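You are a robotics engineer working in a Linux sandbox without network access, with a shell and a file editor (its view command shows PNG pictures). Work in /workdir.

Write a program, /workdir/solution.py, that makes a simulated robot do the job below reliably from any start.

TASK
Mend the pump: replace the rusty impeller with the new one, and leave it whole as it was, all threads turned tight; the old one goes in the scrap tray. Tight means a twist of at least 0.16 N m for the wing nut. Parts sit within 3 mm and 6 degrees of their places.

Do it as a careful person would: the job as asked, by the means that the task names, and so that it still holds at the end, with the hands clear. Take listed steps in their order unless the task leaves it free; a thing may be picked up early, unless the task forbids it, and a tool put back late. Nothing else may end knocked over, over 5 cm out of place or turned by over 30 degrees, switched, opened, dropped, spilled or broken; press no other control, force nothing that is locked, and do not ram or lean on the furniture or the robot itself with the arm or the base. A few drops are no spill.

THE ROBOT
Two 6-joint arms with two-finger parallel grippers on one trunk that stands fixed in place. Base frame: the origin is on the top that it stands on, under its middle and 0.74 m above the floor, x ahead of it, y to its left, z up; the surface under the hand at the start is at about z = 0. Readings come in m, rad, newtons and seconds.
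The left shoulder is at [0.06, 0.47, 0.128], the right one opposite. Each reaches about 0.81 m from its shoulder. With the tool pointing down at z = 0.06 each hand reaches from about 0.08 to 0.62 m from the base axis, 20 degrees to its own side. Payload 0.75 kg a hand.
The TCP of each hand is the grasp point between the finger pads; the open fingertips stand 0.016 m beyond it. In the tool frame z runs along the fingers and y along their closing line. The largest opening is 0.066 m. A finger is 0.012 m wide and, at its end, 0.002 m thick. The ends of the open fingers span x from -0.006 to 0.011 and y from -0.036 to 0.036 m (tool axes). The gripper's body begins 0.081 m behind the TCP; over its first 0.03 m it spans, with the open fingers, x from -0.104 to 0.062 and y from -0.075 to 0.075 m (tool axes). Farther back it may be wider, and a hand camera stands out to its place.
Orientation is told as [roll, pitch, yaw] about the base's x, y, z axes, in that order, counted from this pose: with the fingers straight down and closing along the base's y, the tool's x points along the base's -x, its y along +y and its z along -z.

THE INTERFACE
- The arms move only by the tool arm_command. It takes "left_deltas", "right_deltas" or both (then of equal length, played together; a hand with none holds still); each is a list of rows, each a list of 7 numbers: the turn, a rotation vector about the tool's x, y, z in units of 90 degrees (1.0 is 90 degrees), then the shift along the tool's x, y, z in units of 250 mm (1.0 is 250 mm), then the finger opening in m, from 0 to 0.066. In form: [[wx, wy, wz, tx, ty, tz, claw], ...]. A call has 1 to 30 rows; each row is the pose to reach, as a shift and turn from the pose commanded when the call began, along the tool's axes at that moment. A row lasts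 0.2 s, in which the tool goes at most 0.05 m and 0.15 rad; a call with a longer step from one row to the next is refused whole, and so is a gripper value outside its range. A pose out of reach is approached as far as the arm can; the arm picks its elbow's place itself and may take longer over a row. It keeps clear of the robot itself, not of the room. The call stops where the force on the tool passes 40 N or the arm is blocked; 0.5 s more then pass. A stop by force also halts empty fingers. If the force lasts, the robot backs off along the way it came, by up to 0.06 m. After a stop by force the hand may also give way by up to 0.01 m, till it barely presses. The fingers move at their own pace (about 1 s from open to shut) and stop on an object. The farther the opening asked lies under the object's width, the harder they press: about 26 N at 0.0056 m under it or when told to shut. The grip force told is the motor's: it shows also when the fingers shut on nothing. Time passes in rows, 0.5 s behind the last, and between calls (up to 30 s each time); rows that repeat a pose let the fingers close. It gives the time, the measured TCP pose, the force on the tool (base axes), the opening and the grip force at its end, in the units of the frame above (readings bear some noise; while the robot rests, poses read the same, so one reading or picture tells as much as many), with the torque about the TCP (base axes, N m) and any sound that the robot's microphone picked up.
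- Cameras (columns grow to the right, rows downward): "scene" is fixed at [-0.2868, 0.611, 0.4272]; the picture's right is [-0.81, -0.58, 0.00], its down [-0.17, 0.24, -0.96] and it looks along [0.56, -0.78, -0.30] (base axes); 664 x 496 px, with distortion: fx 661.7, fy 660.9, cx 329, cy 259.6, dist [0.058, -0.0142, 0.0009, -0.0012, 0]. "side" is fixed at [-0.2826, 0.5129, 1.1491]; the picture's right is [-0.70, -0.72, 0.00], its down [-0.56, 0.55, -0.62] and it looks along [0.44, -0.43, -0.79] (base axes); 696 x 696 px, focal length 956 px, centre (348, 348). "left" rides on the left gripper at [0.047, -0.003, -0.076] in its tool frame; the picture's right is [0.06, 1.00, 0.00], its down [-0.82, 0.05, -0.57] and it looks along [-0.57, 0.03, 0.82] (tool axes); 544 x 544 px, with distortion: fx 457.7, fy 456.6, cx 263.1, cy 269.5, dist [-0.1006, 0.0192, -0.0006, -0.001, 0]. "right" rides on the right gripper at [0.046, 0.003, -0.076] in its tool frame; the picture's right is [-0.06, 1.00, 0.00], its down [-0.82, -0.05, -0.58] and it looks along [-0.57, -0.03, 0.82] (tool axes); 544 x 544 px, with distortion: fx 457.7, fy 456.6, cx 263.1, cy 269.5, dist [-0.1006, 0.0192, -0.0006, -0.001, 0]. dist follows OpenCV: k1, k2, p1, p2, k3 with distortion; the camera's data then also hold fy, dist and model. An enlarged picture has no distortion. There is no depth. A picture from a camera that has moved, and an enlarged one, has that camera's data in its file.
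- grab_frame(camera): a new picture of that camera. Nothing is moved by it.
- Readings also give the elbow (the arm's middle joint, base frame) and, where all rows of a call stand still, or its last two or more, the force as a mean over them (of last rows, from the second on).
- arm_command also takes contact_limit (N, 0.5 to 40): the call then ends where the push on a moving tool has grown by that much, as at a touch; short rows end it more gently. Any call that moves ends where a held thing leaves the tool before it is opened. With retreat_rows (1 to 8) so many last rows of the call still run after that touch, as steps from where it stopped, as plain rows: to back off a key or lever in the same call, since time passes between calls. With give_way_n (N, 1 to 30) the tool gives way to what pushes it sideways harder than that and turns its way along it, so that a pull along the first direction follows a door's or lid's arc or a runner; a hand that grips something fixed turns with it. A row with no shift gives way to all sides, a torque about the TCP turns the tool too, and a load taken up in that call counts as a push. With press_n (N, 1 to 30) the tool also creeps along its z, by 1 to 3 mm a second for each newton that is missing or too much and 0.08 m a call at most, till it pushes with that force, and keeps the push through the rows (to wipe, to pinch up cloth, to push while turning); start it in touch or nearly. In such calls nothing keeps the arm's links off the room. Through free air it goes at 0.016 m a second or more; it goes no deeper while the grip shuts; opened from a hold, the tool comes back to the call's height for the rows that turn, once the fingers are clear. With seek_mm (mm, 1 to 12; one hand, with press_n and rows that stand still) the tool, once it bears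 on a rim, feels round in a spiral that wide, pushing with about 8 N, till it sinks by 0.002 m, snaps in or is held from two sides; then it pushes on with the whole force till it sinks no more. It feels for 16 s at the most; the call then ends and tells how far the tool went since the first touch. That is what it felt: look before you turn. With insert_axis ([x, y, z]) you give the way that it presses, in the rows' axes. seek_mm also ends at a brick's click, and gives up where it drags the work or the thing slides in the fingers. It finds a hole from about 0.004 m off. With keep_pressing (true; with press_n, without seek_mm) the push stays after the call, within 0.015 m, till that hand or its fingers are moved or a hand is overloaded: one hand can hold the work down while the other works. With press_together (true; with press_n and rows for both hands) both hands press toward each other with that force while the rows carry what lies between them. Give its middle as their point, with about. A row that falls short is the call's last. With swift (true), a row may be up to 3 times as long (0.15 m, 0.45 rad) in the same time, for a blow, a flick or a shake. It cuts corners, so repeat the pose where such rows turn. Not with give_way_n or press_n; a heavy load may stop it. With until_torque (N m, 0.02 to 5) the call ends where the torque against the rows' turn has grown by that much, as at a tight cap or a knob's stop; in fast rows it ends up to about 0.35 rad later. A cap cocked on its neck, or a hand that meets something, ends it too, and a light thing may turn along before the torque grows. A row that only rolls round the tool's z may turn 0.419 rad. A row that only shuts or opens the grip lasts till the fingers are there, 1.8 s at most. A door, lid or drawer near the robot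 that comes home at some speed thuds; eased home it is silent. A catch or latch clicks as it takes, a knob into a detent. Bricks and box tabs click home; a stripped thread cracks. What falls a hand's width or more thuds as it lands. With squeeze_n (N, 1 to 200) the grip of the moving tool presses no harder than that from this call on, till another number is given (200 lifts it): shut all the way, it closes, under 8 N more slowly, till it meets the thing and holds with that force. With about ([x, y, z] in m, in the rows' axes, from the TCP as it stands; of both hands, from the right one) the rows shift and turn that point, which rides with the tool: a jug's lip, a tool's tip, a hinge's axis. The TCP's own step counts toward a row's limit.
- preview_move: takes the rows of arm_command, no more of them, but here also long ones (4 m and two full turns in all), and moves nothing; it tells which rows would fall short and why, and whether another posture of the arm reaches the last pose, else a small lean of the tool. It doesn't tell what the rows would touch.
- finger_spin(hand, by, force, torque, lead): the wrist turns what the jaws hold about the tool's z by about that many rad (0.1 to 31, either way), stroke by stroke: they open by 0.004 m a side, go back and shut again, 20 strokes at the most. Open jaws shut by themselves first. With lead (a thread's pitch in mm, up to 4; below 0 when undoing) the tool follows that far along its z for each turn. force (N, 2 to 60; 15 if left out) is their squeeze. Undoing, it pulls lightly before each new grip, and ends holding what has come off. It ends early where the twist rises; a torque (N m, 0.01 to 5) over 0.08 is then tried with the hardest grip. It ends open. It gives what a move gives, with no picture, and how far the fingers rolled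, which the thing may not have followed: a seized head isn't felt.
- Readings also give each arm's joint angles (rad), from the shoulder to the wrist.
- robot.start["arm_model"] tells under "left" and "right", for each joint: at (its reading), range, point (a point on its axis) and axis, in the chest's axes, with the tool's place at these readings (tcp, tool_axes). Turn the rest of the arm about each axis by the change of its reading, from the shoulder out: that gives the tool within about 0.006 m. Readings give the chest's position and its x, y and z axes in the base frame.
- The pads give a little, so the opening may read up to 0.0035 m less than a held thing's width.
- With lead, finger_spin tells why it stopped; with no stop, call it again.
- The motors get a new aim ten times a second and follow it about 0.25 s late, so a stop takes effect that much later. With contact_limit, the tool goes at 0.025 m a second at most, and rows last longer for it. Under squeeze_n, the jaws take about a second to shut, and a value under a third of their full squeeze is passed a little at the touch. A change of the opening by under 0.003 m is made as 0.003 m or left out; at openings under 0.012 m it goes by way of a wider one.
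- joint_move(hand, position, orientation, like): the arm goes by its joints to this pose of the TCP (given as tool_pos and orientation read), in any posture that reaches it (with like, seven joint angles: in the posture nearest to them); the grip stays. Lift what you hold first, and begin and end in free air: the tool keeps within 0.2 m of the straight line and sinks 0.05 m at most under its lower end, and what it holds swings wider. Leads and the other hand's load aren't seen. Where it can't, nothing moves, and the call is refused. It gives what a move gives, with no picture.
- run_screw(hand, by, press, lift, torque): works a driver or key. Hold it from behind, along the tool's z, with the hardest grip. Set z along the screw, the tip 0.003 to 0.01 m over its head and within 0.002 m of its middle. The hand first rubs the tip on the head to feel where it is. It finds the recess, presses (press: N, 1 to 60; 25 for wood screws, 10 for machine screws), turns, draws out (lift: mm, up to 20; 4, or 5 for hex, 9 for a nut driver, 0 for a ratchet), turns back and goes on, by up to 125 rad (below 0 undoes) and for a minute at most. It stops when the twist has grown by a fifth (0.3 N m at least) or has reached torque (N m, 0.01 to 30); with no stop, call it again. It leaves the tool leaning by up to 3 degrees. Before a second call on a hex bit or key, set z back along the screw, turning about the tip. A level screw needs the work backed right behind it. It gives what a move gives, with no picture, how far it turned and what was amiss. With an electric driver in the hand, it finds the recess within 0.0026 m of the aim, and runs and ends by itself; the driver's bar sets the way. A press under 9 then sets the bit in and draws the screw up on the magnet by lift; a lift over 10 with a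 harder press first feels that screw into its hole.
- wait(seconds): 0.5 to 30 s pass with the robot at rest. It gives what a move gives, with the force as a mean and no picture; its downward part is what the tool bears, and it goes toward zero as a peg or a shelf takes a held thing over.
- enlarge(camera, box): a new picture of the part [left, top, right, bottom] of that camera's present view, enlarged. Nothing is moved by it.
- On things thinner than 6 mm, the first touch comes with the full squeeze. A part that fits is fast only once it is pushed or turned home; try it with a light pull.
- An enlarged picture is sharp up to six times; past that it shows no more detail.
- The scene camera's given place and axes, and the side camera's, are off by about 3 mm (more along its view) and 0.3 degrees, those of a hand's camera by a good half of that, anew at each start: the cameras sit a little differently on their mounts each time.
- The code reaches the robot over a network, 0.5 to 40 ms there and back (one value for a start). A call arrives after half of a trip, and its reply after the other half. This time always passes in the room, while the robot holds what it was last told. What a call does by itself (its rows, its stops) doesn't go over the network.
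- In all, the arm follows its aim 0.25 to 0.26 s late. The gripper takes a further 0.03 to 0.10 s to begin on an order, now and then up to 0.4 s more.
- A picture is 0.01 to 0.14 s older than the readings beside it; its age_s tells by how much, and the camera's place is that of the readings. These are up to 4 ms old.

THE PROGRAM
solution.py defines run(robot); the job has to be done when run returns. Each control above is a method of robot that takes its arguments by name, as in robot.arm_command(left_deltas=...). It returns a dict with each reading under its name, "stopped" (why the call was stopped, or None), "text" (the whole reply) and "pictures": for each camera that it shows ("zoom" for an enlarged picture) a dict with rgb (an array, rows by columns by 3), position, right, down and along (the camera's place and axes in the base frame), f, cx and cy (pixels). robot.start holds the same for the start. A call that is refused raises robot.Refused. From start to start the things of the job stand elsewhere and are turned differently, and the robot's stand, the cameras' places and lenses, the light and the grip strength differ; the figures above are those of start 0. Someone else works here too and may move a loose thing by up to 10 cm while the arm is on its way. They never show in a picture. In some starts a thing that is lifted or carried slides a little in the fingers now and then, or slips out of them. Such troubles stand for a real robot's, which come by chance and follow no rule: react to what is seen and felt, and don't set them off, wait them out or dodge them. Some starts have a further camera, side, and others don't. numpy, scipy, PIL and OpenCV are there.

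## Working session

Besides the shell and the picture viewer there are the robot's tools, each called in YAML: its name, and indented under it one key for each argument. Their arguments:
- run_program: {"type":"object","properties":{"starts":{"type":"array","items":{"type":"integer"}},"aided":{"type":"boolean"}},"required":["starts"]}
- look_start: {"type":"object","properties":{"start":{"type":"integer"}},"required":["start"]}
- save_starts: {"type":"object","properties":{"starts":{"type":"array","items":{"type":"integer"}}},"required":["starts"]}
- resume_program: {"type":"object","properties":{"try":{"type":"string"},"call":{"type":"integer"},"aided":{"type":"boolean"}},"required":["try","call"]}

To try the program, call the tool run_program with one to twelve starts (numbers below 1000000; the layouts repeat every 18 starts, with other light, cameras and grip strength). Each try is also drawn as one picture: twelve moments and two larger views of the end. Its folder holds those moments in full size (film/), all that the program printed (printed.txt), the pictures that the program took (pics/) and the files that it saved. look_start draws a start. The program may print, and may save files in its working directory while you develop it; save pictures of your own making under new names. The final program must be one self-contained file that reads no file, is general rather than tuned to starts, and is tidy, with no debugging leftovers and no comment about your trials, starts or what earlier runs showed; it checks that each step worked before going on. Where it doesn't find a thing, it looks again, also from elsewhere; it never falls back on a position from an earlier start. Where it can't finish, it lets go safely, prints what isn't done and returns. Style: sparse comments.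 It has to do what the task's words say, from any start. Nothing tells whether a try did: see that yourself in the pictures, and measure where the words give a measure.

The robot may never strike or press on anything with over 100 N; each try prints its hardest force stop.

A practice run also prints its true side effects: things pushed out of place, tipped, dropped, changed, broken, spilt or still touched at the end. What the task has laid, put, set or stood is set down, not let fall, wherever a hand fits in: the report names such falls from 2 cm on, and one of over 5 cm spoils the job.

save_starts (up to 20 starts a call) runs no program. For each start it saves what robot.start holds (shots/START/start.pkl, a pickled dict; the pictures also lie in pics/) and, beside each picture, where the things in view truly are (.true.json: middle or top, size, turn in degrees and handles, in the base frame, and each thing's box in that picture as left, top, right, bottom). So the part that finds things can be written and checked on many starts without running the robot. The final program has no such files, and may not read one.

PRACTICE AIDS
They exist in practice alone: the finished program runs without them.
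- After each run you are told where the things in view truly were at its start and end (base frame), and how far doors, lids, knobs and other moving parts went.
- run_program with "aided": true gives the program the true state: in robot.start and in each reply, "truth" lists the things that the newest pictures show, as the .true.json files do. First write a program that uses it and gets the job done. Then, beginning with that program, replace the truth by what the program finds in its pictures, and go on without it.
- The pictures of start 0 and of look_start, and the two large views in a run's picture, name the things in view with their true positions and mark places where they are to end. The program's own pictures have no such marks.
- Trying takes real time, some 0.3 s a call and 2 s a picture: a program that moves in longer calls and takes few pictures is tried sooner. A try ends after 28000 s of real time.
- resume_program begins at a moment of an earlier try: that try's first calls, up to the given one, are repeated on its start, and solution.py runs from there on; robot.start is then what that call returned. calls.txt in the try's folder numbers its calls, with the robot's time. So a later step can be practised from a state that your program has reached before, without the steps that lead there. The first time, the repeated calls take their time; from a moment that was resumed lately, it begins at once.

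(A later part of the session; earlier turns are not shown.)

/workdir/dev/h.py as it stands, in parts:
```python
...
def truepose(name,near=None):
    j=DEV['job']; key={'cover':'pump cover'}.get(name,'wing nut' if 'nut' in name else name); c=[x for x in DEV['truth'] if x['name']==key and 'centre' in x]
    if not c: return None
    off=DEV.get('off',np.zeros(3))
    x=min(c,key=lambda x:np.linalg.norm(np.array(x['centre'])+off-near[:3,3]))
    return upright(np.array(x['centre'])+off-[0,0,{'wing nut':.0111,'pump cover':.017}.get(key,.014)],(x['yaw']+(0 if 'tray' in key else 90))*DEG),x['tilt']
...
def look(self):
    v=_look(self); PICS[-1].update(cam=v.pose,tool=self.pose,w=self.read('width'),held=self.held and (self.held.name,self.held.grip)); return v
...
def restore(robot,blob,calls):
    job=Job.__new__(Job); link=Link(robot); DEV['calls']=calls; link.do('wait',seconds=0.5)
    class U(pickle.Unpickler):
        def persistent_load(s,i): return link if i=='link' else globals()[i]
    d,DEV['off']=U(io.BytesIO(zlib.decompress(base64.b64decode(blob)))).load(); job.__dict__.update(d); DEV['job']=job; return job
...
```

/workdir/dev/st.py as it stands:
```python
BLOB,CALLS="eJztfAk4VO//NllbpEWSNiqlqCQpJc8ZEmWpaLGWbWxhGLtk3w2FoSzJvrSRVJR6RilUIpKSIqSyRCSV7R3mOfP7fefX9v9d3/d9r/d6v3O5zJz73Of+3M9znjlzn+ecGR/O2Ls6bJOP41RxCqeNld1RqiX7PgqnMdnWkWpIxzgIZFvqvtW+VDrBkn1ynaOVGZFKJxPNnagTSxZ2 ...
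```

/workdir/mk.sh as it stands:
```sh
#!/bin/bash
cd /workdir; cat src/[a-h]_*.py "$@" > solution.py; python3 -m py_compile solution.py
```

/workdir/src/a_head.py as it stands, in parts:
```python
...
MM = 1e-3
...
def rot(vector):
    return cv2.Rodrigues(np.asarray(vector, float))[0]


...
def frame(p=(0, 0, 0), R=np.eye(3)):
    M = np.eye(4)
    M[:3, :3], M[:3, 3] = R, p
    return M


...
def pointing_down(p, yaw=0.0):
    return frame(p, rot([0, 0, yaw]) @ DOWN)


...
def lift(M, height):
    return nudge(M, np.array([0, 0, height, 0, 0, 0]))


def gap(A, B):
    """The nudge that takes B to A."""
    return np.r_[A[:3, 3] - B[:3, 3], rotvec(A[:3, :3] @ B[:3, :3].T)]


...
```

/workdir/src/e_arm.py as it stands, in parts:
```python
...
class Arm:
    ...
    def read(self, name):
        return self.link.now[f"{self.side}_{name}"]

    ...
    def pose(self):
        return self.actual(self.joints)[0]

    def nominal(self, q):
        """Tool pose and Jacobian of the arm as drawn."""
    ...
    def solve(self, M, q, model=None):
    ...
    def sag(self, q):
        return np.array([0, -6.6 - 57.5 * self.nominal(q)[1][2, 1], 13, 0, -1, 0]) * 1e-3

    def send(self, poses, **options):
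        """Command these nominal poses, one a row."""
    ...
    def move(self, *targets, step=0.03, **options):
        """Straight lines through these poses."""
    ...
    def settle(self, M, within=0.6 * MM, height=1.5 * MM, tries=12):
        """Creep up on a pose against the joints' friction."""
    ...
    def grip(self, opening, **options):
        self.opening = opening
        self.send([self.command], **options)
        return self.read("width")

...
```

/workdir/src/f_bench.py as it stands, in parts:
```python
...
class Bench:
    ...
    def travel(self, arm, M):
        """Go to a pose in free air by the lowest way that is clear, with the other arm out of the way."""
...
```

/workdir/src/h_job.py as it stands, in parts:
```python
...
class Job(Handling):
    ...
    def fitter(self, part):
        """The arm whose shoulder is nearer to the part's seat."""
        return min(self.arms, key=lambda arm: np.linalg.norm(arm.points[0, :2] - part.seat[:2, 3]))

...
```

```bash
cd /workdir && cat src/e_arm.py src/f_bench.py
```

```text
# ---------------------------------------------------------------- arms

class Link:
    """The robot, and its newest readings."""

    def __init__(self, robot):
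        self.robot, self.start, self.now = robot, robot.start, robot.start

    def do(self, control, **arguments):
        self.now = getattr(self.robot, control)(**arguments)
        return self.now

    def picture(self, camera):
        return self.robot.grab_frame(camera=camera)["pictures"][camera]


class Arm:
    """One arm, moved in true poses: joint errors are learnt from pictures, sag and friction are fed forward."""

    JOINTS = [0, 1, 3, 4, 5, 6]
    FRICTION = np.array([5.0, 11.0, 7.5, 2.3, 2.5, 6.0]) * 1e-3
    STIFFNESS = np.array([43, 230, 200, 10, 37, 10.4])
    STILL = np.array([0.9, 1.5, 2.0, 2.0, 2.0, 4.0]) * 1e-3
    # Spreads of the errors: joint zeros, joint flex under the weight, the arm's base, the camera's mount.
    SPREAD = np.array([.012, .015, .015, .035, .035, .05] + [1e-6, .02, .03, .05, .05, 1e-6]
                      + [.008, .008, .002, .002, .002, .02] + [.0004] * 3 + [.003] * 3)

    def __init__(self, link, side):
        self.link, self.side, self.sign = link, side, 1 if side == "left" else -1
        model = link.start["arm_model"][side]
        chest = [0, 0, link.start["chest position"][2]]
        self.zero = np.array(model["at"])[self.JOINTS]
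        self.range = np.array(model["range"])[self.JOINTS]
        self.points = np.array(model["point"])[self.JOINTS] + chest
        self.axes = unit(np.array(model["axis"])[self.JOINTS])
        self.home = frame(np.add(model["tcp"], chest), Rotation.from_matrix(np.transpose(model["tool_axes"])).as_matrix())
        self.mount = inv(self.reading) @ View(link.start["pictures"][side]).pose
        self.errors, self.anchor, self.sightings = np.zeros(24), np.zeros(3), []
        self.command, self.opening, self.held = self.reading, self.read("width"), None

    def read(self, name):
        return self.link.now[f"{self.side}_{name}"]

    @property
    def reading(self):
        return frame(self.read("tool_pos"), Rotation.from_euler("xyz", self.read("orientation")).as_matrix() @ DOWN)

    @property
    def joints(self):
        return self.solve(self.reading, np.array(self.read("joint angles"))[self.JOINTS], self.nominal)

    @property
    def pose(self):
        return self.actual(self.joints)[0]

    def nominal(self, q):
        """Tool pose and Jacobian of the arm as drawn."""
        M, axes, points = np.eye(4), [], []
        for axis, point, angle in zip(self.axes, self.points, q - self.zero):
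            axes.append(M[:3, :3] @ axis)
            points.append(carry(M, point))
            R = rot(axis * angle)
            M = M @ frame(point - R @ point, R)
        M = M @ self.home
        return M, np.vstack([np.cross(axes, M[:3, 3] - points).T, np.transpose(axes)])

    def actual(self, q):
        M, J = self.nominal(q + self.errors[:6] + self.errors[6:12] * self.nominal(q)[1][2])
        return nudge(frame(self.anchor), self.errors[12:18]) @ frame(-self.anchor) @ M, J

    def solve(self, M, q, model=None):
        for _ in range(40):
            pose, J = (model or self.actual)(q)
            miss = gap(M, pose)
            if np.abs(miss).max() < 1e-5:
                break
            step = np.linalg.solve(J.T @ J + 1e-6 * np.eye(6), J.T @ miss)
            q = q + step * min(1, 0.4 / np.abs(step).max())
        return q

    def posture(self, M):
        """Joint angles for a pose that points roughly down, or None if it is out of easy reach."""
        q = self.zero.copy()
        q[5] += self.axes[5, 2] * wrap(heading(M) - heading(self.home))
        q = self.solve(M, q)
        room = np.minimum(q - self.range[:, 0], self.range[:, 1] - q)
        return q if np.abs(gap(M, self.actual(q)[0])).max() < 1e-4 and room.min() > 0.08 and room[2] > 0.3 else None

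    def sag(self, q):
        return np.array([0, -6.6 - 57.5 * self.nominal(q)[1][2, 1], 13, 0, -1, 0]) * 1e-3

    def send(self, poses, **options):
        """Command these nominal poses, one a row."""
        path = [self.command]
        for M in poses:
            start, step = path[-1], gap(M, path[-1])
            roll = np.linalg.norm((inv(start) @ M)[:3, 2:] - [[0, 0], [0, 0], [1, 0]]) < 1e-9
            n = int(max(np.linalg.norm(step[:3]) / 0.048, np.linalg.norm(step[3:]) / (0.41 if roll else 0.145))) + 1
            path += [nudge(start, step * k / n) for k in range(1, n)] + [M]
        for i in range(1, len(path), 30):
            steps = [inv(self.command) @ M for M in path[i:i + 30]]
            rows = [[*(rotvec(D) / (np.pi / 2)).tolist(), *(D[:3, 3] / 0.25).tolist(), float(self.opening)] for D in steps]
            self.link.do("arm_command", **{self.side + "_deltas": rows}, **options)
            self.command = path[i:i + 30][-1]
            if self.link.now["stopped"]:
                self.command = self.reading
                return False
        return True

    def jump(self, M):
        """A move by the joints, through free air. It also tells the program again what the arm is aiming at."""
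        q = self.solve(M, self.joints)
        self.command = self.nominal(q - self.sag(q))[0]
        self.link.do("joint_move", hand=self.side, position=self.command[:3, 3].tolist(),
                     orientation=Rotation.from_matrix(self.command[:3, :3] @ DOWN).as_euler("xyz").tolist(),
                     like=np.insert(q, 2, 0).tolist())

    def move(self, *targets, step=0.03, **options):
        """Straight lines through these poses."""
        q, start, rows = self.joints, self.pose, []
        for M in targets:
            span = gap(M, start)
            n = int(max(np.linalg.norm(span[:3]) / step, np.linalg.norm(span[3:]) / 0.12)) + 1
            for k in range(1, n + 1):
                goal = self.solve(nudge(start, span * k / n), q)
                way = np.sign(goal - q) * (np.abs(goal - q) > self.STILL / n)
                q = goal
                rows.append(self.nominal(q + way * self.FRICTION - self.sag(q))[0])
            start = M
        return self.send(rows, **options)

    def settle(self, M, within=0.6 * MM, height=1.5 * MM, tries=12):
        """Creep up on a pose against the joints' friction."""
        goal = self.solve(M, self.joints)
        extra, last = np.zeros(6), np.zeros(6)
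        for _ in range(tries):
            miss = gap(M, self.pose)
            if np.linalg.norm(miss[:2]) < within and abs(miss[2]) < height and np.abs(miss[3:]).max() < 0.015:
                return True
            q = self.joints
            way = np.sign(goal - q) * (np.abs(goal - q) > self.STILL)
            extra = np.where(way == last, np.clip(extra + 0.7 * (goal - q), -0.012, 0.012), 0) * np.abs(way)
            last = way
            self.send([self.nominal(np.where(way != 0, goal + way * self.FRICTION + extra, q) - self.sag(q))[0]])
        return False

    def bearing(self, force=0.0, twist=0.0, shift=np.zeros(6)):
        """The command under which the hand, where it stands, pulls up with this force and twists about the vertical."""
        q = self.joints
        J = self.nominal(q)[1]
        return self.nominal(q - self.sag(q) + J.T @ [0, 0, force, 0, 0, twist] / self.STIFFNESS + np.linalg.solve(J, shift))[0]

    def bear(self, force=0.0, twist=0.0, rows=2):
        """Push, pull or twist for a moment; gives how the hand moved."""
        before = self.pose
        self.send([self.bearing(force, twist)] * rows)
        return gap(self.pose, before)

    def roll(self, angle, step=0.4, **options):
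        n = int(abs(angle) / step) + 1
        return self.send([self.command @ upright((0, 0, 0), angle * k / n) for k in range(1, n + 1)], **options)

    def grip(self, opening, **options):
        self.opening = opening
        self.send([self.command], **options)
        return self.read("width")

    def look(self):
        view = View(self.link.picture(self.side), self.pose @ nudge(np.eye(4), self.errors[18:]) @ self.mount)
        view.joints = self.joints
        view.blockers = [(finger_model(self.read("width")), self.pose)]
        return view

    def find_fingers(self):
        """Correct the camera's mount by where the fingers show."""
        view = self.look()
        (fingers, pose), view.blockers = view.blockers[0], []
        fit = Fit(view, fingers, pose, pose, [0.002] * 3 + [1e-4] * 3, (12, 9, 6, 4, 3, 2, 1.5, 1.5))
        if fit.score > 0.3:
            self.mount = inv(fit.pose) @ view.pose
        return fit

    def learn(self, view, fit, truth):
        """Take in one more sighting of the pump, whose pose is truth, and estimate the arm's errors anew."""
        noise = 6 * np.linalg.inv(fit.information + np.eye(6)) + np.diag([0.25 * MM] * 3 + [0.1 * DEG] * 3) ** 2
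        self.sightings.append((view.joints, self.mount @ inv(view.pose) @ fit.pose, np.linalg.inv(noise)))
        self.anchor = truth[:3, 3]
        for _ in range(4):
            H, b = np.diag(self.SPREAD ** -2.0), -self.errors * self.SPREAD ** -2.0
            for q, seen, weight in self.sightings:
                tool, J = self.actual(q)
                pump = tool @ nudge(np.eye(4), self.errors[18:]) @ seen
                lever = np.eye(6)
                lever[:3, 3:] = np.cross(np.eye(3), pump[:3, 3] - tool[:3, 3]).T
                A = np.hstack([lever @ J, lever @ J * J[2], np.eye(6), lever @ np.kron(np.eye(2), tool[:3, :3])])
                miss = gap(truth, pump)
                weight = weight / (1 + (miss @ weight @ miss / 30 if len(self.sightings) > 3 and _ else 0))
                H, b = H + A.T @ weight @ A, b + A.T @ weight @ miss
            self.errors = self.errors + np.linalg.solve(H, b)




# ---------------------------------------------------------------- the bench

def board(across, heights):
    """Points on the leaning leaflet; the origin is the middle of its foot."""
    return np.array([(0.57 * z, y, z) for y in across for z in heights])


def hand_points(opening):
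    """Corners of the fingers and of the gripper's body, in the tool's axes."""
    fingers = [(x, side * (opening / 2 + y), z) for side in (1, -1)
               for x, y, z in ((0, .002, .016), (.009, .002, .016), (-.017, .023, -.028), (.017, .023, -.028))]
    rail = [(x, y, -.068) for x in (-.03, .03) for y in np.linspace(-.075, .075, 7)]
    body = [(x, y, z) for x, z in ((.065, -.066), (-.06, -.088), (-.09, -.088), (-.12, -.088)) for y in (-.035, 0, .035)]
    return np.array(fingers + rail + body)


class Part:
    """A loose thing: how it looks, how it is gripped, and where it was last seen."""

    def __init__(self, name, model, colour, height=0.0, width=0.0, opening=0.0, seat=None):
        self.name, self.model, self.colour = name, model, colour
        self.height, self.width, self.opening = height, width, opening
        self.seat, self.pose, self.seated = seat, seat, seat is not None
        self.arm, self.grip = None, None
        spans = np.linalg.norm(model.points[:, :2], axis=1)
        self.radius, self.top = spans.max(), model.points[:, 2].max()
        self.body = model.points[np.linspace(0, len(spans) - 1, 50).astype(int)] * [0.8, 0.8, 1]
        self.around = lathe([(1.2 * self.radius + 0.012, self.top / 2)], n=20)[0]


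class Bench:
    """What stands where, and moves that keep clear of it."""

    def __init__(self, robot):
        self.link = Link(robot)
        self.arms = [Arm(self.link, side) for side in ("left", "right")]
        self.parts, self.pump, self.leaflet, self.working = [], None, None, None

    def fixed_views(self):
        return [View(self.link.picture(name)) for name in ("scene", "side") if name in self.link.start["pictures"]]

    def open_table(self):
        """Places that are neither under the leaflet nor behind it."""
        if self.leaflet is None:
            return TABLE
        x, y, _ = carry(inv(self.leaflet), TABLE).T
        return TABLE[(x < -0.01) | (np.abs(y) > 0.22 + 0.5 * x)]

    def obstacles(self, but=None):
        """Upright cylinders: x, y, radius, top."""
        rows = [(0, 0, .06, .12), (.06, .47, .11, .13), (.06, -.47, .11, .13)]
        if self.pump is not None:
            shape = np.array([(0, 0, .045, .126), (0, STUD, .02, .125), (0, -STUD, .02, .125), (-.04, 0, .026, .05)]
                             + [(x, -.022, .013, .097) for x in (.05, .07, .088)]
                             + [(x, y, .035, .009) for x in (-.028, .028) for y in (-.034, .034)])
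            rows += np.c_[carry(self.pump, shape[:, :3] * [1, 1, 0])[:, :2], shape[:, 2:]].tolist()
        if self.leaflet is not None:
            rows += [(x, y, .025, z) for x, y, z in carry(self.leaflet, board(np.linspace(-.21, .21, 13), np.arange(.04, .28, .045)))]
        rows += [(*p.pose[:2, 3], p.radius, p.pose[2, 3] + p.top) for p in self.parts
                 if p is not but and p.pose is not None and not p.seated and p.arm is None]
        return np.array(rows)

    def clearance(self, points, but=None):
        """Distance of each point from the nearest obstacle."""
        things = self.obstacles(but)
        aside = np.linalg.norm(points[..., None, :2] - things[:, :2], axis=-1) - things[:, 2]
        return np.maximum(aside, points[..., None, 2] - things[:, 3]).min(-1)

    @staticmethod
    def yaw_of(arm, M):
        """Heading within the three quarters of a turn that this wrist has."""
        middle = -arm.sign * np.pi / 4
        return middle + wrap(heading(M) - middle)

    @staticmethod
    def reaches(arm, point, heights=(0.0, 0.045)):
        return all(arm.posture(pointing_down(point + [0, 0, h], -arm.sign * np.pi / 4)) is not None for h in heights)

    def nearest(self, point):
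        return self.arms[int(point[1] < 0)]

    def best_yaw(self, arm, point, opening, but=None, base=0.0, period=15 * DEG):
        """Of the headings base + k * period, one that leaves the hand room and the wrist at ease."""
        yaws = np.array([base + k * period for k in range(-int(7 / period), int(7 / period) + 1)])
        yaws = yaws[np.abs(yaws + arm.sign * np.pi / 4) < 136 * DEG]
        room = [self.clearance(carry(pointing_down(point, yaw), hand_points(opening)), but) for yaw in yaws]
        return yaws[np.argmin(np.exp(-np.array(room) / 0.008).sum(1) + 0.1 * np.abs(yaws + arm.sign * 0.3))]

    def within_reach(self, arm, M):
        """The pose, drawn toward the shoulder as far as needed."""
        for _ in range(40):
            if arm.posture(M) is not None:
                break
            M = nudge(M, np.r_[0.01 * unit(arm.points[0, :2] - M[:2, 3]), 0, 0, 0, 0])
        return M

    def travel(self, arm, M):
        """Go to a pose in free air by the lowest way that is clear, with the other arm out of the way."""
        if self.working not in (None, arm):
            self.park(self.working)
        self.working = arm
        shape = hand_points(arm.read("width"))
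        if arm.held:
            shape = np.vstack([shape, carry(arm.held.grip, lathe([(arm.held.radius, 0), (0.5 * arm.held.radius, 0)], n=10).reshape(-1, 3))])
        ends = [arm.pose, M]
        yaws = [self.yaw_of(arm, end) for end in ends]
        need = min(0.018, *(self.clearance(carry(end, shape)).min() - 0.001 for end in ends))
        for height in np.arange(0.05 - carry(pointing_down((0, 0, 0)), shape)[:, 2].min(), 0.21, 0.012):
            first, last = (self.within_reach(arm, lift(end, max(height - end[2, 3], 0))) for end in ends)
            way = [pointing_down(first[:3, 3] * (1 - k) + last[:3, 3] * k, np.interp(k, (0, 1), yaws)) for k in np.linspace(0, 1, 25)]
            if self.clearance(np.array([carry(W, shape) for W in way])).min() > need:
                break
        if not arm.move(first, way[12], last, M):
            raise Trouble(f"the {arm.side} arm was stopped on its way")

    def park(self, arm):
        self.working = None
        self.travel(arm, pointing_down((0.22, 0.38 * arm.sign, 0.2)))
        self.working = None

    def watch(self, arm, point, height, yaw):
        """A picture of a point, from a hand at this height."""
        back = 0.4 * (height - point[2]) * rot([0, 0, yaw])[:, 0]
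        self.travel(arm, self.within_reach(arm, pointing_down(point * [1, 1, 0] - back + [0, 0, height], yaw)))
        return arm.look()

    def free_spot(self, part, arms):
        """A place on the table, well away from everything, that these arms reach."""
        places = self.open_table()[::5]
        room = self.clearance(places, part) - part.radius
        away = np.linalg.norm(places - self.pump[:3, 3] * [1, 1, 0], axis=1)
        reach = np.array([np.linalg.norm(places[:, :2] - arm.points[0, :2], axis=1) for arm in arms])
        worth = np.minimum(room, 0.09) - 0.2 * away - 0.5 * np.maximum(reach.max(0) - 0.48, 0) - 0.1 * np.maximum(places[:, 0] - 0.25, 0)
        allowed = (room > 0.012) & (reach.max(0) < 0.575) & (reach.min(0) > 0.2) & (places[:, 0] > 0.08)
        if not allowed.any():
            raise Trouble(f"no free place for the {part.name}")
        return places[allowed][np.argmax(worth[allowed])]

    def find_leaflet(self, views):
        across = np.linspace(-.2, .2, 11)
        face, front = board(across, (.008, .02, .06, .14, .24)), np.array([(x, y, 0) for y in across for x in (-.01, -.025)])
        found = [(score, upright(place, yaw)) for yaw in np.arange(-.5, .51, .1)
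                 for score, place in likely_places(views, "grey", turned(face, yaw), turned(front, yaw), TABLE[::3], 1, 2)]
        self.leaflet = max(found, key=lambda f: f[0])[1] if found else None

    def find_pump(self, views):
        body = np.vstack(lathe([(.055, .006), (.03, .03), (.03, .05), (.03, .075)], n=10))
        for turn in (0.5, np.pi):
            for view in views:
                for _, place in likely_places([view], "green", body, lathe([(.11, 0)], n=20)[0], count=2):
                    fit = locate(view, CLOSED_PUMP, upright(place + [0, 0, MIDDLE]), (.06, .06, 0), [.1, .1, .003, .005, .005, 1], turn)
                    if fit.score > 0.27 and fit.share > 0.7:
                        return upright((*fit.pose[:2, 3], MIDDLE), heading(fit.pose))
        return None

    def survey(self):
        """Find the leaflet and the pump; gives the pictures that were used."""
        pictures = self.link.start["pictures"]
        views = [View(pictures[name]) for name in ("side", "scene", "left", "right") if name in pictures]
        self.find_leaflet(views)
        self.pump = self.find_pump(views)
        for arm in self.arms:
            arm.jump(pointing_down((0.22, 0.38 * arm.sign, 0.22)))
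        for arm, y in zip(self.arms * 2, (0.1, -0.1, 0.2, -0.2)):
            if self.pump is None:
                self.travel(arm, self.within_reach(arm, pointing_down((0.15, y, 0.25), -2 * y)))
                self.pump = self.find_pump([arm.look()] + self.fixed_views())
        if self.pump is None:
            raise Trouble("the pump was not found")
        return views

    def calibrate(self, arm):
        """Look at the pump from several sides, till the arm's model and the pictures agree."""
        arm.grip(0)
        arm.grip(0.04)
        arm.find_fingers()
        arm.grip(0.066)
        stations = [(-.03, .05, .22, 0), (-.03, .06, .2, -.9), (0, .03, .18, .6), (-.01, .04, .17, 0), (-.03, .06, .165, -1.4),
                    (-.05, .02, .19, -.4), (0, .07, .17, -1.1), (-.04, 0, .175, .3)]
        for x, y, z, yaw in stations:
            self.travel(arm, self.within_reach(arm, pointing_down(self.pump[:3, 3] + [x, y * arm.sign, z - MIDDLE], yaw * arm.sign)))
            view, rough = arm.look(), len(arm.sightings) < 2
            spread = [.02] * 3 + [.1] * 3
            fit = locate(view, CLOSED_PUMP, self.pump, (.024, .024, .012) if rough else (.006, .006, .004), spread, 0.1 if rough else 0.03)
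            fit = Fit(view, CLOSED_PUMP, fit.pose, self.pump, spread, (9, 6, 4, 3, 2, 1.5))
            note("calibrate", arm.side, fit, self.pump)
            if fit.score > 0.27:
                arm.learn(view, fit, self.pump)
                if len(arm.sightings) >= 5 and np.linalg.norm(gap(fit.pose, self.pump)[:3]) < 2 * MM:
                    return
        raise Trouble(f"the {arm.side} hand's camera does not make out the pump")
```

```bash
cd /workdir && cat src/g_hand.py src/h_job.py dev/h.py dev/e5.py dev/e6.py dev/state.py
```

```text
# ---------------------------------------------------------------- finding, picking up, setting down

class Handling(Bench):
    STANDING = [.01, .01, .0012, .004, .004, 1]
    IN_HAND = [.003, .0007, .003, .03, .1, .2]

    def scenery(self, but):
        """Things that may hide a part."""
        return [(OPEN_PUMP, self.pump)] + [(p.model, p.pose) for p in self.parts if p.seated and p is not but]

    def hints(self, views, part):
        """Places where the part's colour shows and nothing else is known to stand, the likeliest first."""
        places = self.open_table()
        known = [(0, 0, .07), (*self.pump[:2, 3], .06)] + [(*p.pose[:2, 3], .7 * p.radius) for p in self.parts
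                                                          if p is not part and p.pose is not None and p.colour == part.colour and p.arm is None]
        for x, y, radius in known:
            places = places[np.hypot(places[:, 0] - x, places[:, 1] - y) > radius]
        found = likely_places(views, part.colour, part.body, part.around, places, wood=0.3)
        if part.pose is not None:
            found.sort(key=lambda f: max(np.linalg.norm(f[1] - part.pose[:3, 3]) - 0.11, 0) - 0.2 * f[0])
        return [place for _, place in found]

    def arm_for(self, point, wanted=None):
        for arm in [wanted or self.nearest(point)] + self.arms:
            if self.reaches(arm, point):
                return arm
        return self.nearest(point)

    def inspect(self, part, place, wanted=None):
        """Look for the part from close above this place. Gives the arm that saw it, and the picture."""
        for _ in range(3):
            point = place * [1, 1, 0] + [0, 0, part.height]
            arm = self.arm_for(point, wanted)
            if arm.held is None and arm.opening < 0.06:
                arm.grip(0.066)
            yaw = self.best_yaw(arm, point, part.opening, part)
            view = self.watch(arm, point, 0.05 + 1.2 * part.radius, yaw)
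            view.blockers += self.scenery(part)
            guesses = [place] + [p for p in self.hints([view], part) if np.linalg.norm(p - place) < 0.12][:1]
            for guess, reach in zip(guesses, (0.01, 0.012 + 0.25 * part.radius)):
                fit = locate(view, part.model, upright(guess * [1, 1, 0]), (reach, reach, 0), self.STANDING, np.pi)
                note("inspect", part.name, fit, upright(place))
                if fit.score > 0.25 and fit.share > 0.4:
                    guesses[1:] = [fit.pose[:3, 3]]
                    if np.linalg.norm(fit.pose[:2, 3] - place[:2]) < 0.02:
                        self.keep(part, fit.pose)
                        return arm, view
                    break
            if len(guesses) < 2 or np.linalg.norm(guesses[1] - place) < 0.01:
                break
            place = guesses[1]
        return None, view

    @staticmethod
    def keep(part, pose):
        """Note where a part stands; of its like turns, the one nearest to the last known."""
        was = 0 if part.pose is None else heading(part.pose)
        part.pose = upright(pose[:3, 3], was + wrap(heading(pose) - was, part.model.period))

    def guesses(self, part, wanted):
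        """Where to look: where it was, where the fixed cameras see its colour, then where the hands do."""
        if part.pose is not None:
            yield part.pose[:3, 3]
            arm = self.arm_for(part.pose[:3, 3], wanted)
            yield from self.hints([self.watch(arm, part.pose[:3, 3], 0.2, -0.3 * arm.sign)] + self.fixed_views(), part)
        for x, y in ((.2, .1), (.2, .3), (.4, .1), (.4, .3)):
            for arm in self.arms:
                yield from self.hints([self.watch(arm, np.array([x, y * arm.sign, 0]), 0.2, -0.8 * arm.sign)], part)[:2]

    def find(self, part, wanted=None):
        tried = []
        for place in self.guesses(part, wanted):
            if all(np.linalg.norm(place - old) > 0.015 for old in tried[1:]):
                tried.append(place)
                arm, _ = self.inspect(part, place, wanted)
                if arm:
                    return arm
        raise Trouble(f"the {part.name} was not found")

    def close_on(self, arm, part, yaw, depth=0.0):
        """Bring the open fingers down round the part, and shut them."""
        goal = pointing_down(part.pose[:3, 3] + [0, 0, part.height - depth], yaw)
        above = lift(goal, part.top - part.height + depth + 0.024)
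        self.travel(arm, above)
        arm.grip(part.opening)
        arm.settle(above, 1.2 * MM, 3 * MM, tries=4)
        arm.move(goal, step=0.008)
        arm.settle(goal, 0.7 * MM, 1 * MM, tries=6)
        self.shut(arm, part)

    def shut(self, arm, part):
        width = arm.grip(0)
        note("shut", part.name, width)
        if abs(width - part.width) > 0.0025:
            arm.grip(part.opening)
            arm.move(lift(arm.pose, 0.035))
            raise Trouble(f"the fingers missed the {part.name}")
        arm.held, part.arm, part.grip = part, arm, inv(arm.pose) @ part.pose
        part.grip[1, 3] = 0

    def let_go(self, arm, rise=0.04):
        part = arm.held
        part.pose, part.arm, arm.held = arm.pose @ part.grip, None, None
        arm.bear()
        arm.grip(part.opening)
        if rise:
            arm.move(lift(arm.pose, rise), step=0.012)

    def check_grip(self, arm):
        """See how the part sits in the fingers now; gives the picture."""
        part, view, tool = arm.held, arm.look(), arm.pose
        spread = np.r_[np.abs(tool[:3, :3]) @ self.IN_HAND[:3], np.abs(tool[:3, :3]) @ self.IN_HAND[3:]]
        prior = tool @ part.grip
        fit = locate(view, part.model, prior, (.003, .003, .003), spread, 0.25)
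        note("grip", part.name, fit, prior)
        if fit.score > 0.2:
            part.grip = inv(tool) @ fit.pose
        view.blockers.append((part.model, tool @ part.grip))
        return view

    def pick_up(self, part, wanted=None):
        arm = self.find(part, wanted)
        point = part.pose[:3, 3] + [0, 0, part.height]
        turns = (heading(part.pose), np.pi) if part.model is NUT else ()
        self.close_on(arm, part, self.best_yaw(arm, point, part.opening, part, *turns))
        arm.move(lift(arm.pose, 0.02), step=0.01)
        self.check_grip(arm)
        return arm

    def holding_at(self, arm, point, yaw):
        """The pose of the held part at this point, upright, with the hand at about this heading."""
        return upright(point, yaw + heading(pointing_down((0, 0, 0)) @ arm.held.grip))

    def set_down(self, arm, point, rise=0.025):
        part = arm.held
        pose = self.holding_at(arm, point, self.best_yaw(arm, point + [0, 0, part.height], part.opening, part))
        self.travel(arm, lift(pose @ inv(part.grip), rise))
        self.check_grip(arm)
        goal = pose @ inv(part.grip)
        arm.move(lift(goal, 0.006), lift(goal, -0.002), step=0.006)
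        for _ in range(4):
            if arm.bear(-6)[2] > -0.6 * MM:
                break
        note("set down", part.name, gap(arm.pose, goal))
        self.let_go(arm, part.top + 0.012)
        part.pose = upright(part.pose[:3, 3] * [1, 1, 0] + [0, 0, point[2]], heading(part.pose))

    def put_aside(self, arm, arms=None):
        self.set_down(arm, self.free_spot(arm.held, arms or [arm]))

    def fetch(self, part, arm):
        """Get the part into this hand, by way of the table if only the other one reaches it."""
        for _ in range(4):
            holder = part.arm or self.pick_up(part, arm)
            if holder is arm:
                return
            self.put_aside(holder, self.arms)
        raise Trouble(f"the {part.name} is out of reach")


# ---------------------------------------------------------------- the job

class Job(Handling):
    PITCH = 1.25 * MM

    def prepare(self):
        views = self.survey()
        on_pump = lambda y, z: self.pump @ frame((0, y, z - MIDDLE))
        self.nuts = [Part(f"{side} wing nut", NUT, "grey", .018, .0157, .048, on_pump(y, .102))
                     for side, y in (("left", STUD), ("right", -STUD))]
        self.cover = Part("cover", COVER, "grey", .029, .0291, .05, on_pump(0, .092))
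        self.old = Part("rusty impeller", IMPELLER, "rust", .029, .0173, .034, on_pump(0, .08))
        self.new = Part("new impeller", IMPELLER, "brass", .029, .0175, .036)
        self.tray = Part("scrap tray", TRAY, "red", .03, 0, .036)
        self.new.seat = self.old.seat
        self.parts = self.nuts + [self.cover, self.old, self.new, self.tray]
        for part in (self.tray, self.new):
            part.pose = next((upright(place) for place in self.hints(views, part)), None)
        for arm in self.arms:
            self.calibrate(arm)

    def fitter(self, part):
        """The arm whose shoulder is nearer to the part's seat."""
        return min(self.arms, key=lambda arm: np.linalg.norm(arm.points[0, :2] - part.seat[:2, 3]))

    def look_at_seat(self, arm, part, yaw, spread):
        if arm.opening < 0.06:
            arm.grip(0.066)
        view = self.watch(arm, part.pose[:3, 3] + [0, 0, 0.01], part.pose[2, 3] + 0.055 + 0.6 * part.radius, yaw)
        view.blockers += [(OPEN_PUMP, self.pump)] if part.model is IMPELLER else []
        fit = locate(view, part.model, part.pose, (.001, .001, spread), [.0005, .0005, spread, .01, .01, 1], np.pi)
        note("seat", part.name, fit, part.seat)
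        return fit

    def regrip(self, arm, nut, yaw):
        """With the fingers open round the nut: turn them to this heading, and shut them."""
        arm.roll(self.yaw_of(arm, arm.pose) - yaw)
        arm.settle(pointing_down(nut.pose[:3, 3] + [0, 0, nut.height], yaw), 0.8 * MM, 1 * MM, tries=3)
        self.shut(arm, nut)

    def is_caught(self, arm):
        """A light pull on the nut."""
        start = arm.pose
        rise = arm.bear(11, rows=3)[2]
        note("pull", rise)
        if rise < 2.5 * MM:
            arm.bear()
        return rise < 2.5 * MM

    def undo(self, nut):
        arm = self.fitter(nut)
        fit = self.look_at_seat(arm, nut, -0.3 * arm.sign, 0.002)
        if fit.score < 0.2:
            raise Trouble(f"the {nut.name} does not show")
        nut.pose = upright(nut.pose[:3, 3], heading(fit.pose))
        middle = -arm.sign * np.pi / 4
        yaw = middle - np.pi / 2 + wrap(heading(nut.pose) - middle + np.pi / 2, np.pi)
        self.close_on(arm, nut, yaw + np.pi * (arm.side == "left"))
        self.let_go(arm, 0)
        for stroke in range(24):
            nut.pose = upright(nut.seat[:3, 3] + [0, 0, stroke * self.PITCH / 2], yaw)
            self.regrip(arm, nut, yaw)
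            arm.roll(-np.pi)
            if stroke >= 8 and not self.is_caught(arm):
                break
            self.let_go(arm, 0)
        else:
            raise Trouble(f"the {nut.name} does not come off")
        nut.seated, nut.strokes = False, stroke + 1
        arm.move(lift(arm.pose, 0.015), step=0.006)
        self.check_grip(arm)
        self.put_aside(arm)

    def uncover(self):
        arm, cover = self.fitter(self.cover), self.cover
        self.close_on(arm, cover, self.best_yaw(arm, cover.seat[:3, 3] + [0, 0, cover.height], cover.opening))
        cover.seated = False
        arm.move(lift(arm.pose, 0.035), step=0.005)
        self.check_grip(arm)
        self.put_aside(arm)


import pickle,time,base64,zlib
np.set_printoptions(linewidth=200,suppress=True,precision=2)
LOG=[]; PICS=[]; STATES={}; DEV=dict(calls=0,truth={},job=None)
def mm(d): return (np.array(d)*[1e3,1e3,1e3,57.3,57.3,57.3][:len(d)]).round(1)
def _things(r):
    t=r.get('truth'); return (t['things'] if isinstance(t,dict) else t) or []
def truepose(name,near=None):
    j=DEV['job']; key={'cover':'pump cover'}.get(name,'wing nut' if 'nut' in name else name); c=[x for x in DEV['truth'] if x['name']==key and 'centre' in x]
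    if not c: return None
    off=DEV.get('off',np.zeros(3))
    x=min(c,key=lambda x:np.linalg.norm(np.array(x['centre'])+off-near[:3,3]))
    return upright(np.array(x['centre'])+off-[0,0,{'wing nut':.0111,'pump cover':.017}.get(key,.014)],(x['yaw']+(0 if 'tray' in key else 90))*DEG),x['tilt']
def note(*a):
    out=[]
    for i,x in enumerate(a):
        if isinstance(x,Fit):
            out.append('score %.2f share %.2f %s'%(x.score,x.share,mm(gap(x.pose,a[i+1]))))
            t=truepose(a[1],x.pose) if DEV['truth'] else None
            if PICS: PICS[-1].setdefault('fits',[]).append((a[0],a[1],x.pose,a[i+1],x.score))
            if t: d=mm(gap(x.pose,t[0])); d[5]=wrap(d[5],60 if 'imp' in a[1] else 180); out.append('| true %s tilt %s'%(d,t[1]))
            break
        out.append(str(mm(x)) if isinstance(x,np.ndarray) else '%.4f'%x if isinstance(x,float) else str(x))
    print('[%d]'%DEV['calls'],*out)
_do=Link.do
def do(self,control,**k):
    r=_do(self,control,**k); DEV['calls']+=1
    j=DEV['job']; e={x:y for x,y in r.items() if x not in('pictures','truth')}; e['n']=DEV['calls']; e['k']=k; e['control']=control
    if j: e['pose']={a.side:a.pose for a in j.arms if a.side+'_deltas' in k}
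    LOG.append(e)
    if r['stopped']: print('[%d] STOP'%DEV['calls'],r['stopped'])
    for l in r['text'].split('\n'):
        if 'heard' in l.lower(): print('[%d]'%DEV['calls'],l)
    return r
Link.do=do
def picture(self,camera):
    r=self.robot.grab_frame(camera=camera); DEV['calls']+=1; DEV['truth']=_things(r); p=r['pictures'][camera]
    q=dict(p); q['rgb']=None; q['jpg']=cv2.imencode('.png',p['rgb'])[1]
    PICS.append(dict(n=DEV['calls'],h=camera,pic=q,truth=DEV['truth'])); return p
Link.picture=picture
_look=Arm.look
def look(self):
    v=_look(self); PICS[-1].update(cam=v.pose,tool=self.pose,w=self.read('width'),held=self.held and (self.held.name,self.held.grip)); return v
Arm.look=look
def show(a,tag=''):
    r=a.link.now; P=a.pose
    print('[%d]'%DEV['calls'],tag,(P[:3,3]*1e3).round(1),'yaw %.1f'%(heading(P)*57.3),'F',a.read('contact_force'),'T',a.read('torque'),'w',a.read('width'),a.read('grip_force'))
MODELS=dict(NUT=NUT,COVER=COVER,IMPELLER=IMPELLER,TRAY=TRAY)
import io
class _P(pickle.Pickler):
    def persistent_id(s,o):
        if isinstance(o,Link): return 'link'
        if isinstance(o,Model): return [k for k,v in globals().items() if v is o and k.isupper()][0]
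        if isinstance(o,type) and o.__name__ in('Arm','Part'): return o.__name__
def checkpoint(job,name):
    b=io.BytesIO(); _P(b).dump((job.__dict__,DEV.get('off'))); STATES[name]=(DEV['calls'],b.getvalue()); print('[%d] ==== %s, t=%.0f'%(DEV['calls'],name,job.link.now['time_s']))
def restore(robot,blob,calls):
    job=Job.__new__(Job); link=Link(robot); DEV['calls']=calls; link.do('wait',seconds=0.5)
    class U(pickle.Unpickler):
        def persistent_load(s,i): return link if i=='link' else globals()[i]
    d,DEV['off']=U(io.BytesIO(zlib.decompress(base64.b64decode(blob)))).load(); job.__dict__.update(d); DEV['job']=job; return job
def offset(job,robot):
    c=[x for x in _things(robot.start) if x['name']=='pump cover']
    if c: DEV['off']=(job.pump[:3,3]-c[0]['centre'])*[1,1,0]; print('offset',mm(DEV['off']),heading(job.pump)*57.3)
def dump(): pickle.dump((PICS,dict(log=LOG,states=STATES,off=DEV.get('off'),pump=DEV['job'].pump)),open('pics.pkl','wb'))
def guarded(f):
    def run(robot):
        try: f(robot)
        except Exception:
            import traceback; print(traceback.format_exc())
        dump()
    return run
@guarded
def run(robot):
    job=DEV['job']=Job(robot); job.prepare(); offset(job,robot); checkpoint(job,'ready')
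    for nut in job.nuts: job.undo(nut); print('strokes',nut.strokes); checkpoint(job,nut.name)
    job.uncover(); checkpoint(job,'open')
    old=job.old; a=job.fitter(old); job.look_at_seat(a,old,-0.3*a.sign,0.002)
    yaw=-a.sign*30*DEG
    job.close_on(a,old,yaw,0.0015); show(a,'gripped'); z0=a.pose[2,3]; F=8
    for k in range(30):
        dz=a.bear(F,rows=3)[2]; a.look(); h=truepose(old.name,old.seat)[0][2,3]-0.08; show(a,'F %d hand %.1f imp %.1f'%(F,(a.pose[2,3]-z0)*1e3,h*1e3))
        if dz<0.0007: F+=2
        if h>0.008 or a.pose[2,3]-z0-h>0.006 or F>32: break
    a.bear(); checkpoint(job,'pulled')
@guarded
def run(robot):
    job=restore(robot,BLOB,CALLS); old=job.old; a=job.fitter(old)
    d=old.seat[:2,3]-a.points[0,:2]; yaw=np.arctan2(d[1],d[0])+a.sign*np.pi/2
    def height():
        v=a.look(); v.blockers.append((OPEN_PUMP,job.pump))
        f=locate(v,IMPELLER,old.pose,(.0005,.0005,.006),[.0004,.0004,.006,.02,.02,.2],0.15); old.pose=upright((*old.seat[:2,3],f.pose[2,3]),heading(f.pose))
        return 'fit %.1f (%.2f) true %.0f'%(f.pose[2,3]*1e3-80,f.score,truepose(old.name,old.seat)[0][2,3]*1e3-80)
    first=True
    for th,c,P in [(.09,0,16),(.14,0,16),(.14,.04,16),(.09,.04,16),(.05,.04,16),(.05,.1,16),(.14,0,10),(.14,.04,10),(.2,0,12),(.14,-.016,14),(.09,.1,10),(.03,.04,20)]:
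        G=pointing_down(old.pose[:3,3]+[0,0,0.0275],yaw)
        if first: job.travel(a,lift(G,0.03)); first=False
        a.grip(0.03); a.move(G,step=0.006); a.settle(G,0.5*MM,0.7*MM,tries=6); a.grip(0); z0=a.pose[2,3]; h0=old.pose[2,3]; out=[]
        for k in range(8):
            q=a.joints; J=a.nominal(q)[1]; M=frame((*G[:2,3],a.pose[2,3]),G[:3,:3]); rows=[]
            for s in (1,-1):
                g=a.solve(M@frame((0,0,-c))@frame(R=rot([s*th,0,0]))@frame((0,0,c)),q); rows+=[a.nominal(g-a.sag(q)+J.T@[0,0,P,0,0,0]/a.STIFFNESS)[0]]*2
            ok=a.send(rows); e=gap(a.pose,G); F=a.read('contact_force'); out.append('%.1f'%((a.pose[2,3]-z0)*1e3))
            if not ok or a.pose[2,3]-z0>0.006: break
        tilt=np.degrees(e[3:]@G[:3,0]); lat=e[:3]@G[:3,1]*1e3; w=a.read('width')
        a.move(frame((*G[:2,3],a.pose[2,3]),G[:3,:3]))
        print('th %.2f c %.3f P %d:'%(th,c,P),*out,'tilt %.1f lat %.1f Fy %.0f Fz %.0f w %.4f'%(tilt,lat,np.dot(F,G[:3,1]),F[2],w),'from %.1f to'%(h0*1e3-80),height())
        if old.pose[2,3]>0.086:
            for F in (14,18,22,26): a.bear(-F,rows=3)
            a.bear(); print('   pushed back',height())
        a.grip(0.03)
import sys,pickle,glob,base64,zlib
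run,name=sys.argv[1:3]
L,k=pickle.load(open(glob.glob('/workdir/runs/%s*/pics.pkl'%run)[0],'rb'))
print({a:b[0] for a,b in k['states'].items()})
n,b=k['states'][name]
open('/workdir/dev/st.py','w').write('\nBLOB,CALLS="%s",%d\n'%(base64.b64encode(zlib.compress(b)).decode(),n)); print('resume at',n)
```

```bash
cd /workdir && cat > dev/e7.py <<'EOF'
@guarded
def run(robot):
    job=restore(robot,BLOB,CALLS); old=job.old; a=job.fitter(old)
    d=old.seat[:2,3]-a.points[0,:2]; yaw=np.arctan2(d[1],d[0])+a.sign*np.pi/2
    G=pointing_down(old.pose[:3,3]+[0,0,0.0275],yaw)
    def cmd(M,w):
        g=a.solve(M,a.joints); J=a.nominal(g)[1]
        return a.nominal(g-a.sag(g)+J.T@w/a.STIFFNESS)[0]
    here=lambda: frame((*G[:2,3],a.pose[2,3]),G[:3,:3])
    def feel(F=8):
        for k in range(8):
            z=a.pose[2,3]; a.send([cmd(here(),np.array([0,0,-F,0,0,0]))]*2)
            if z-a.pose[2,3]<0.0003: break
        return a.pose[2,3]
    job.travel(a,lift(G,0.03)); a.grip(0.024); a.settle(lift(G,0.03),0.5*MM,2*MM); a.move(lift(G,0.002),step=0.006); a.settle(lift(G,0.002),0.5*MM,0.7*MM,tries=6)
    z0=z=feel(); print('z0',z0)
    X,Y=G[:3,0],G[:3,1]
    for th,Fy,P in [(.14,0,10),(.14,0,6),(.14,0,13),(.08,0,10),(.08,0,13),(.04,0,13),(0,12,13),(0,20,13),(0,20,16),(.08,12,13),(.08,-12,13),(.14,12,10),(.14,-12,10),(.2,0,8),(0,0,19),(0,0,22)]:
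        a.send([cmd(here(),np.zeros(6))]); a.grip(0); zz=a.pose[2,3]; out=[]
        for k in range(6):
            M=here(); rows=[]
            for s in (1,-1): rows+=[cmd(M@frame(R=rot([s*th,0,0])),np.r_[np.array([0,0,P])+s*Fy*Y,0,0,0])]*2
            ok=a.send(rows); e=gap(a.pose,G); F=a.read('contact_force'); out.append('%.1f'%((a.pose[2,3]-zz)*1e3))
            if not ok or a.pose[2,3]-zz>0.006: break
        tilt=np.degrees(e[3:]@X); lat=e[:3]@Y*1e3; w=a.read('width')
        a.send([cmd(here(),np.zeros(6))]); a.grip(0.024); z1=feel()
        print('th %.2f Fy %d P %d:'%(th,Fy,P),*out,'tilt %.1f lat %.1f Fy %.0f Fz %.0f w %.4f'%(tilt,lat,np.dot(F,Y),F[2],w),'h %.1f -> %.1f'%((z-z0)*1e3,(z1-z0)*1e3)); z=z1
        if z-z0>0.007:
            a.look(); print('  true',truepose(old.name,old.seat)[0][2,3]); feel(28); a.send([cmd(lift(here(),0.002),np.zeros(6))]); z=feel(); print('   pushed back %.1f'%((z-z0)*1e3))
EOF
python3 dev/state.py 023_start2 open && ./mk.sh dev/h.py dev/st.py dev/e7.py
```

```text
{'ready': 31, 'left wing nut': 147, 'right wing nut': 265, 'open': 280, 'pulled': 318}
resume at 280
```

resume_program:
  try: "023_start2"
  call: 280
  aided: true

```text
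start 2: the program ran to its end; ended at 585 s after 226 calls; force stops 0; side effects: none; picture: runs/025_start2/film.png
truly, at the start (base frame, m): new impeller middle [0.282, -0.158, 0.014], turned 107.0 degrees; pump cover middle [0.26, -0.053, 0.109], turned -90.0 degrees; wing nut middle [0.26, 0.005, 0.113], turned -90.0 degrees; wing nut middle [0.26, -0.111, 0.113], turned -90.0 degrees; rusty impeller middle [0.26, -0.053, 0.094], turned -90.0 degrees; scrap top [0.171, 0.138, 0.004], turned -105.0 degrees; scrap tray middle [0.171, 0.138, 0.014], turned -105.0 degrees; pump leaflet middle [0.477, -0.063, 0.133], turned -101.0 degrees
truly, at the end (base frame, m): new impeller middle [0.282, -0.158, 0.014], turned 107.0 degrees; pump cover middle [0.214, -0.301, 0.017], turned -75.0 degrees; wing nut middle [0.324, 0.243, 0.011], turned 79.0 degrees; wing nut middle [0.099, -0.154, 0.011], turned -113.0 degrees; rusty impeller middle [0.26, -0.053, 0.095], turned -91.0 degrees; scrap top [0.171, 0.138, 0.004], turned -105.0 degrees; pump leaflet middle [0.477, -0.063, 0.133], turned -101.0 degrees; scrap tray middle [0.171, 0.138, 0.014], turned -105.0 degrees; tool battery middle [0.28, 0.74, 0.168], turned -90.0 degrees
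z0 0.10656735743048146
th 0.14 Fy 0 P 10: 3.1 6.9 tilt -7.1 lat -1.7 Fy -2 Fz 0 w 0.0179 h 0.0 -> 1.2
th 0.14 Fy 0 P 6: 2.2 5.7 9.1 tilt -7.3 lat -1.9 Fy 0 Fz 0 w 0.0175 h 1.2 -> 2.1
[325] STOP stopped in row 6 (right hand): the held thing left the tool; the commanded pose is now the measured one
th 0.14 Fy 0 P 13: 5.8 22.3 tilt -1.7 lat 4.6 Fy -4 Fz -1 w 0.0000 h 2.1 -> 33.6
  true 0.082
   pushed back 6.6
[337] STOP stopped in row 3 (right hand): the held thing left the tool; the commanded pose is now the measured one
th 0.08 Fy 0 P 10: 23.2 tilt -2.4 lat 9.2 Fy 3 Fz 1 w 0.0000 h 6.6 -> 38.0
  true 0.082
   pushed back 21.9
th 0.08 Fy 0 P 13: 26.4 tilt -8.6 lat 8.4 Fy 8 Fz 1 w 0.0000 h 21.9 -> 67.5
  true 0.082
   pushed back 22.4
th 0.04 Fy 0 P 13: 26.1 tilt -5.7 lat 6.4 Fy 8 Fz 2 w 0.0000 h 22.4 -> 70.9
  true 0.082
   pushed back 26.9
th 0.00 Fy 12 P 13: 22.5 tilt 0.6 lat -9.8 Fy 9 Fz 2 w 0.0000 h 26.9 -> 75.5
  true 0.082
   pushed back 21.0
th 0.00 Fy 20 P 13: 17.8 tilt 3.8 lat -20.6 Fy 8 Fz 1 w 0.0000 h 21.0 -> 55.1
  true 0.081
   pushed back 21.5
th 0.00 Fy 20 P 16: 24.6 tilt 3.0 lat -17.2 Fy 3 Fz -0 w 0.0000 h 21.5 -> 64.8
  true 0.081
   pushed back 21.3
th 0.08 Fy 12 P 13: 21.4 tilt -4.1 lat -8.1 Fy 6 Fz 1 w 0.0000 h 21.3 -> 64.6
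  true 0.081
   pushed back 23.6
th 0.08 Fy -12 P 13: 35.1 tilt -13.0 lat 24.6 Fy 8 Fz 1 w 0.0000 h 23.6 -> 83.5
  true 0.081
   pushed back 25.8
th 0.14 Fy 12 P 10: 17.3 tilt -7.2 lat -8.9 Fy 7 Fz 1 w 0.0000 h 25.8 -> 64.5
  true 0.081
   pushed back 25.4
th 0.14 Fy -12 P 10: 32.5 tilt -16.0 lat 22.7 Fy 8 Fz 2 w 0.0000 h 25.4 -> 81.8
  true 0.081
   pushed back 23.0
th 0.20 Fy 0 P 8: 22.4 tilt -14.6 lat 8.8 Fy 8 Fz 0 w 0.0000 h 23.0 -> 70.9
  true 0.081
   pushed back 22.2
th 0.00 Fy 0 P 19: 29.3 tilt -3.6 lat 3.2 Fy -0 Fz -4 w 0.0000 h 22.2 -> 71.9
  true 0.081
   pushed back 24.8
th 0.00 Fy 0 P 22: 37.9 tilt -4.4 lat 3.9 Fy -1 Fz -4 w 0.0000 h 24.8 -> 92.2
  true 0.081
   pushed back 25.9
```

```bash
cd /workdir && cat > dev/e7.py <<'EOF'
@guarded
def run(robot):
    job=restore(robot,BLOB,CALLS); old=job.old; a=job.fitter(old)
    d=old.seat[:2,3]-a.points[0,:2]; yaw=np.arctan2(d[1],d[0])+a.sign*np.pi/2
    G=pointing_down(old.pose[:3,3]+[0,0,0.0275],yaw)
    def cmd(M,w):
        g=a.solve(M,a.joints); J=a.nominal(g)[1]
        return a.nominal(g-a.sag(g)+J.T@w/a.STIFFNESS)[0]
    here=lambda: frame((*G[:2,3],a.pose[2,3]),G[:3,:3])
    def feel(F=8):
        for k in range(8):
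            z=a.pose[2,3]; a.send([cmd(here(),np.array([0,0,-F,0,0,0]))]*2)
            if z-a.pose[2,3]<0.0003: break
        return a.pose[2,3]
    def enter(h):
        a.move(lift(G,0.03+h)); a.grip(0.024); a.settle(lift(G,0.03+h),0.5*MM,2*MM); a.move(lift(G,0.002+h),step=0.006); a.settle(lift(G,0.002+h),0.5*MM,0.7*MM,tries=6)
    job.travel(a,lift(G,0.03)); enter(0)
    z0=z=feel(); print('z0',z0)
    X,Y=G[:3,0],G[:3,1]
    for th,Fy,P in [(0,12,13),(0,20,10),(0,20,14),(0,28,10),(.04,0,13),(.08,0,10),(.08,0,4),(.14,0,3),(.06,12,10),(.06,-12,10),(.06,20,10),(.06,-20,10),(0,0,19),(0,0,22)]:
        a.send([cmd(here(),np.zeros(6))]); a.grip(0); zz=a.pose[2,3]; out=[]; ws=[]
        for k in range(12):
            s=1-2*(k%2)
            ok=a.send([cmd(here()@frame(R=rot([s*th,0,0])),np.r_[np.array([0,0,P])+s*Fy*Y,0,0,0])]*2); e=gap(a.pose,G); F=a.read('contact_force'); out.append('%.1f'%((a.pose[2,3]-zz)*1e3))
            ws.append('(t%.1f l%.1f Fy%.0f Fz%.0f w%.1f)'%(np.degrees(e[3:]@X),e[:3]@Y*1e3,np.dot(F,Y),F[2],a.read('width')*1e3))
            if not ok or a.pose[2,3]-zz>0.005: break
        a.send([cmd(here(),np.zeros(6))])
        if a.read('width')<0.012 or a.pose[2,3]-zz>0.011: enter(z-z0+0.003)
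        else: a.grip(0.024)
        z1=feel()
        print('th %.2f Fy %d P %d:'%(th,Fy,P),*out,*ws[-2:],'h %.1f -> %.1f'%((z-z0)*1e3,(z1-z0)*1e3)); z=z1
        if z-z0>0.007:
            a.look(); print('  true',truepose(old.name,old.seat)[0][2,3]); feel(28); a.send([cmd(lift(here(),0.002),np.zeros(6))]); z=feel(); print('   pushed back %.1f'%((z-z0)*1e3))
EOF
./mk.sh dev/h.py dev/st.py dev/e7.py
```

```text
(no output)
```

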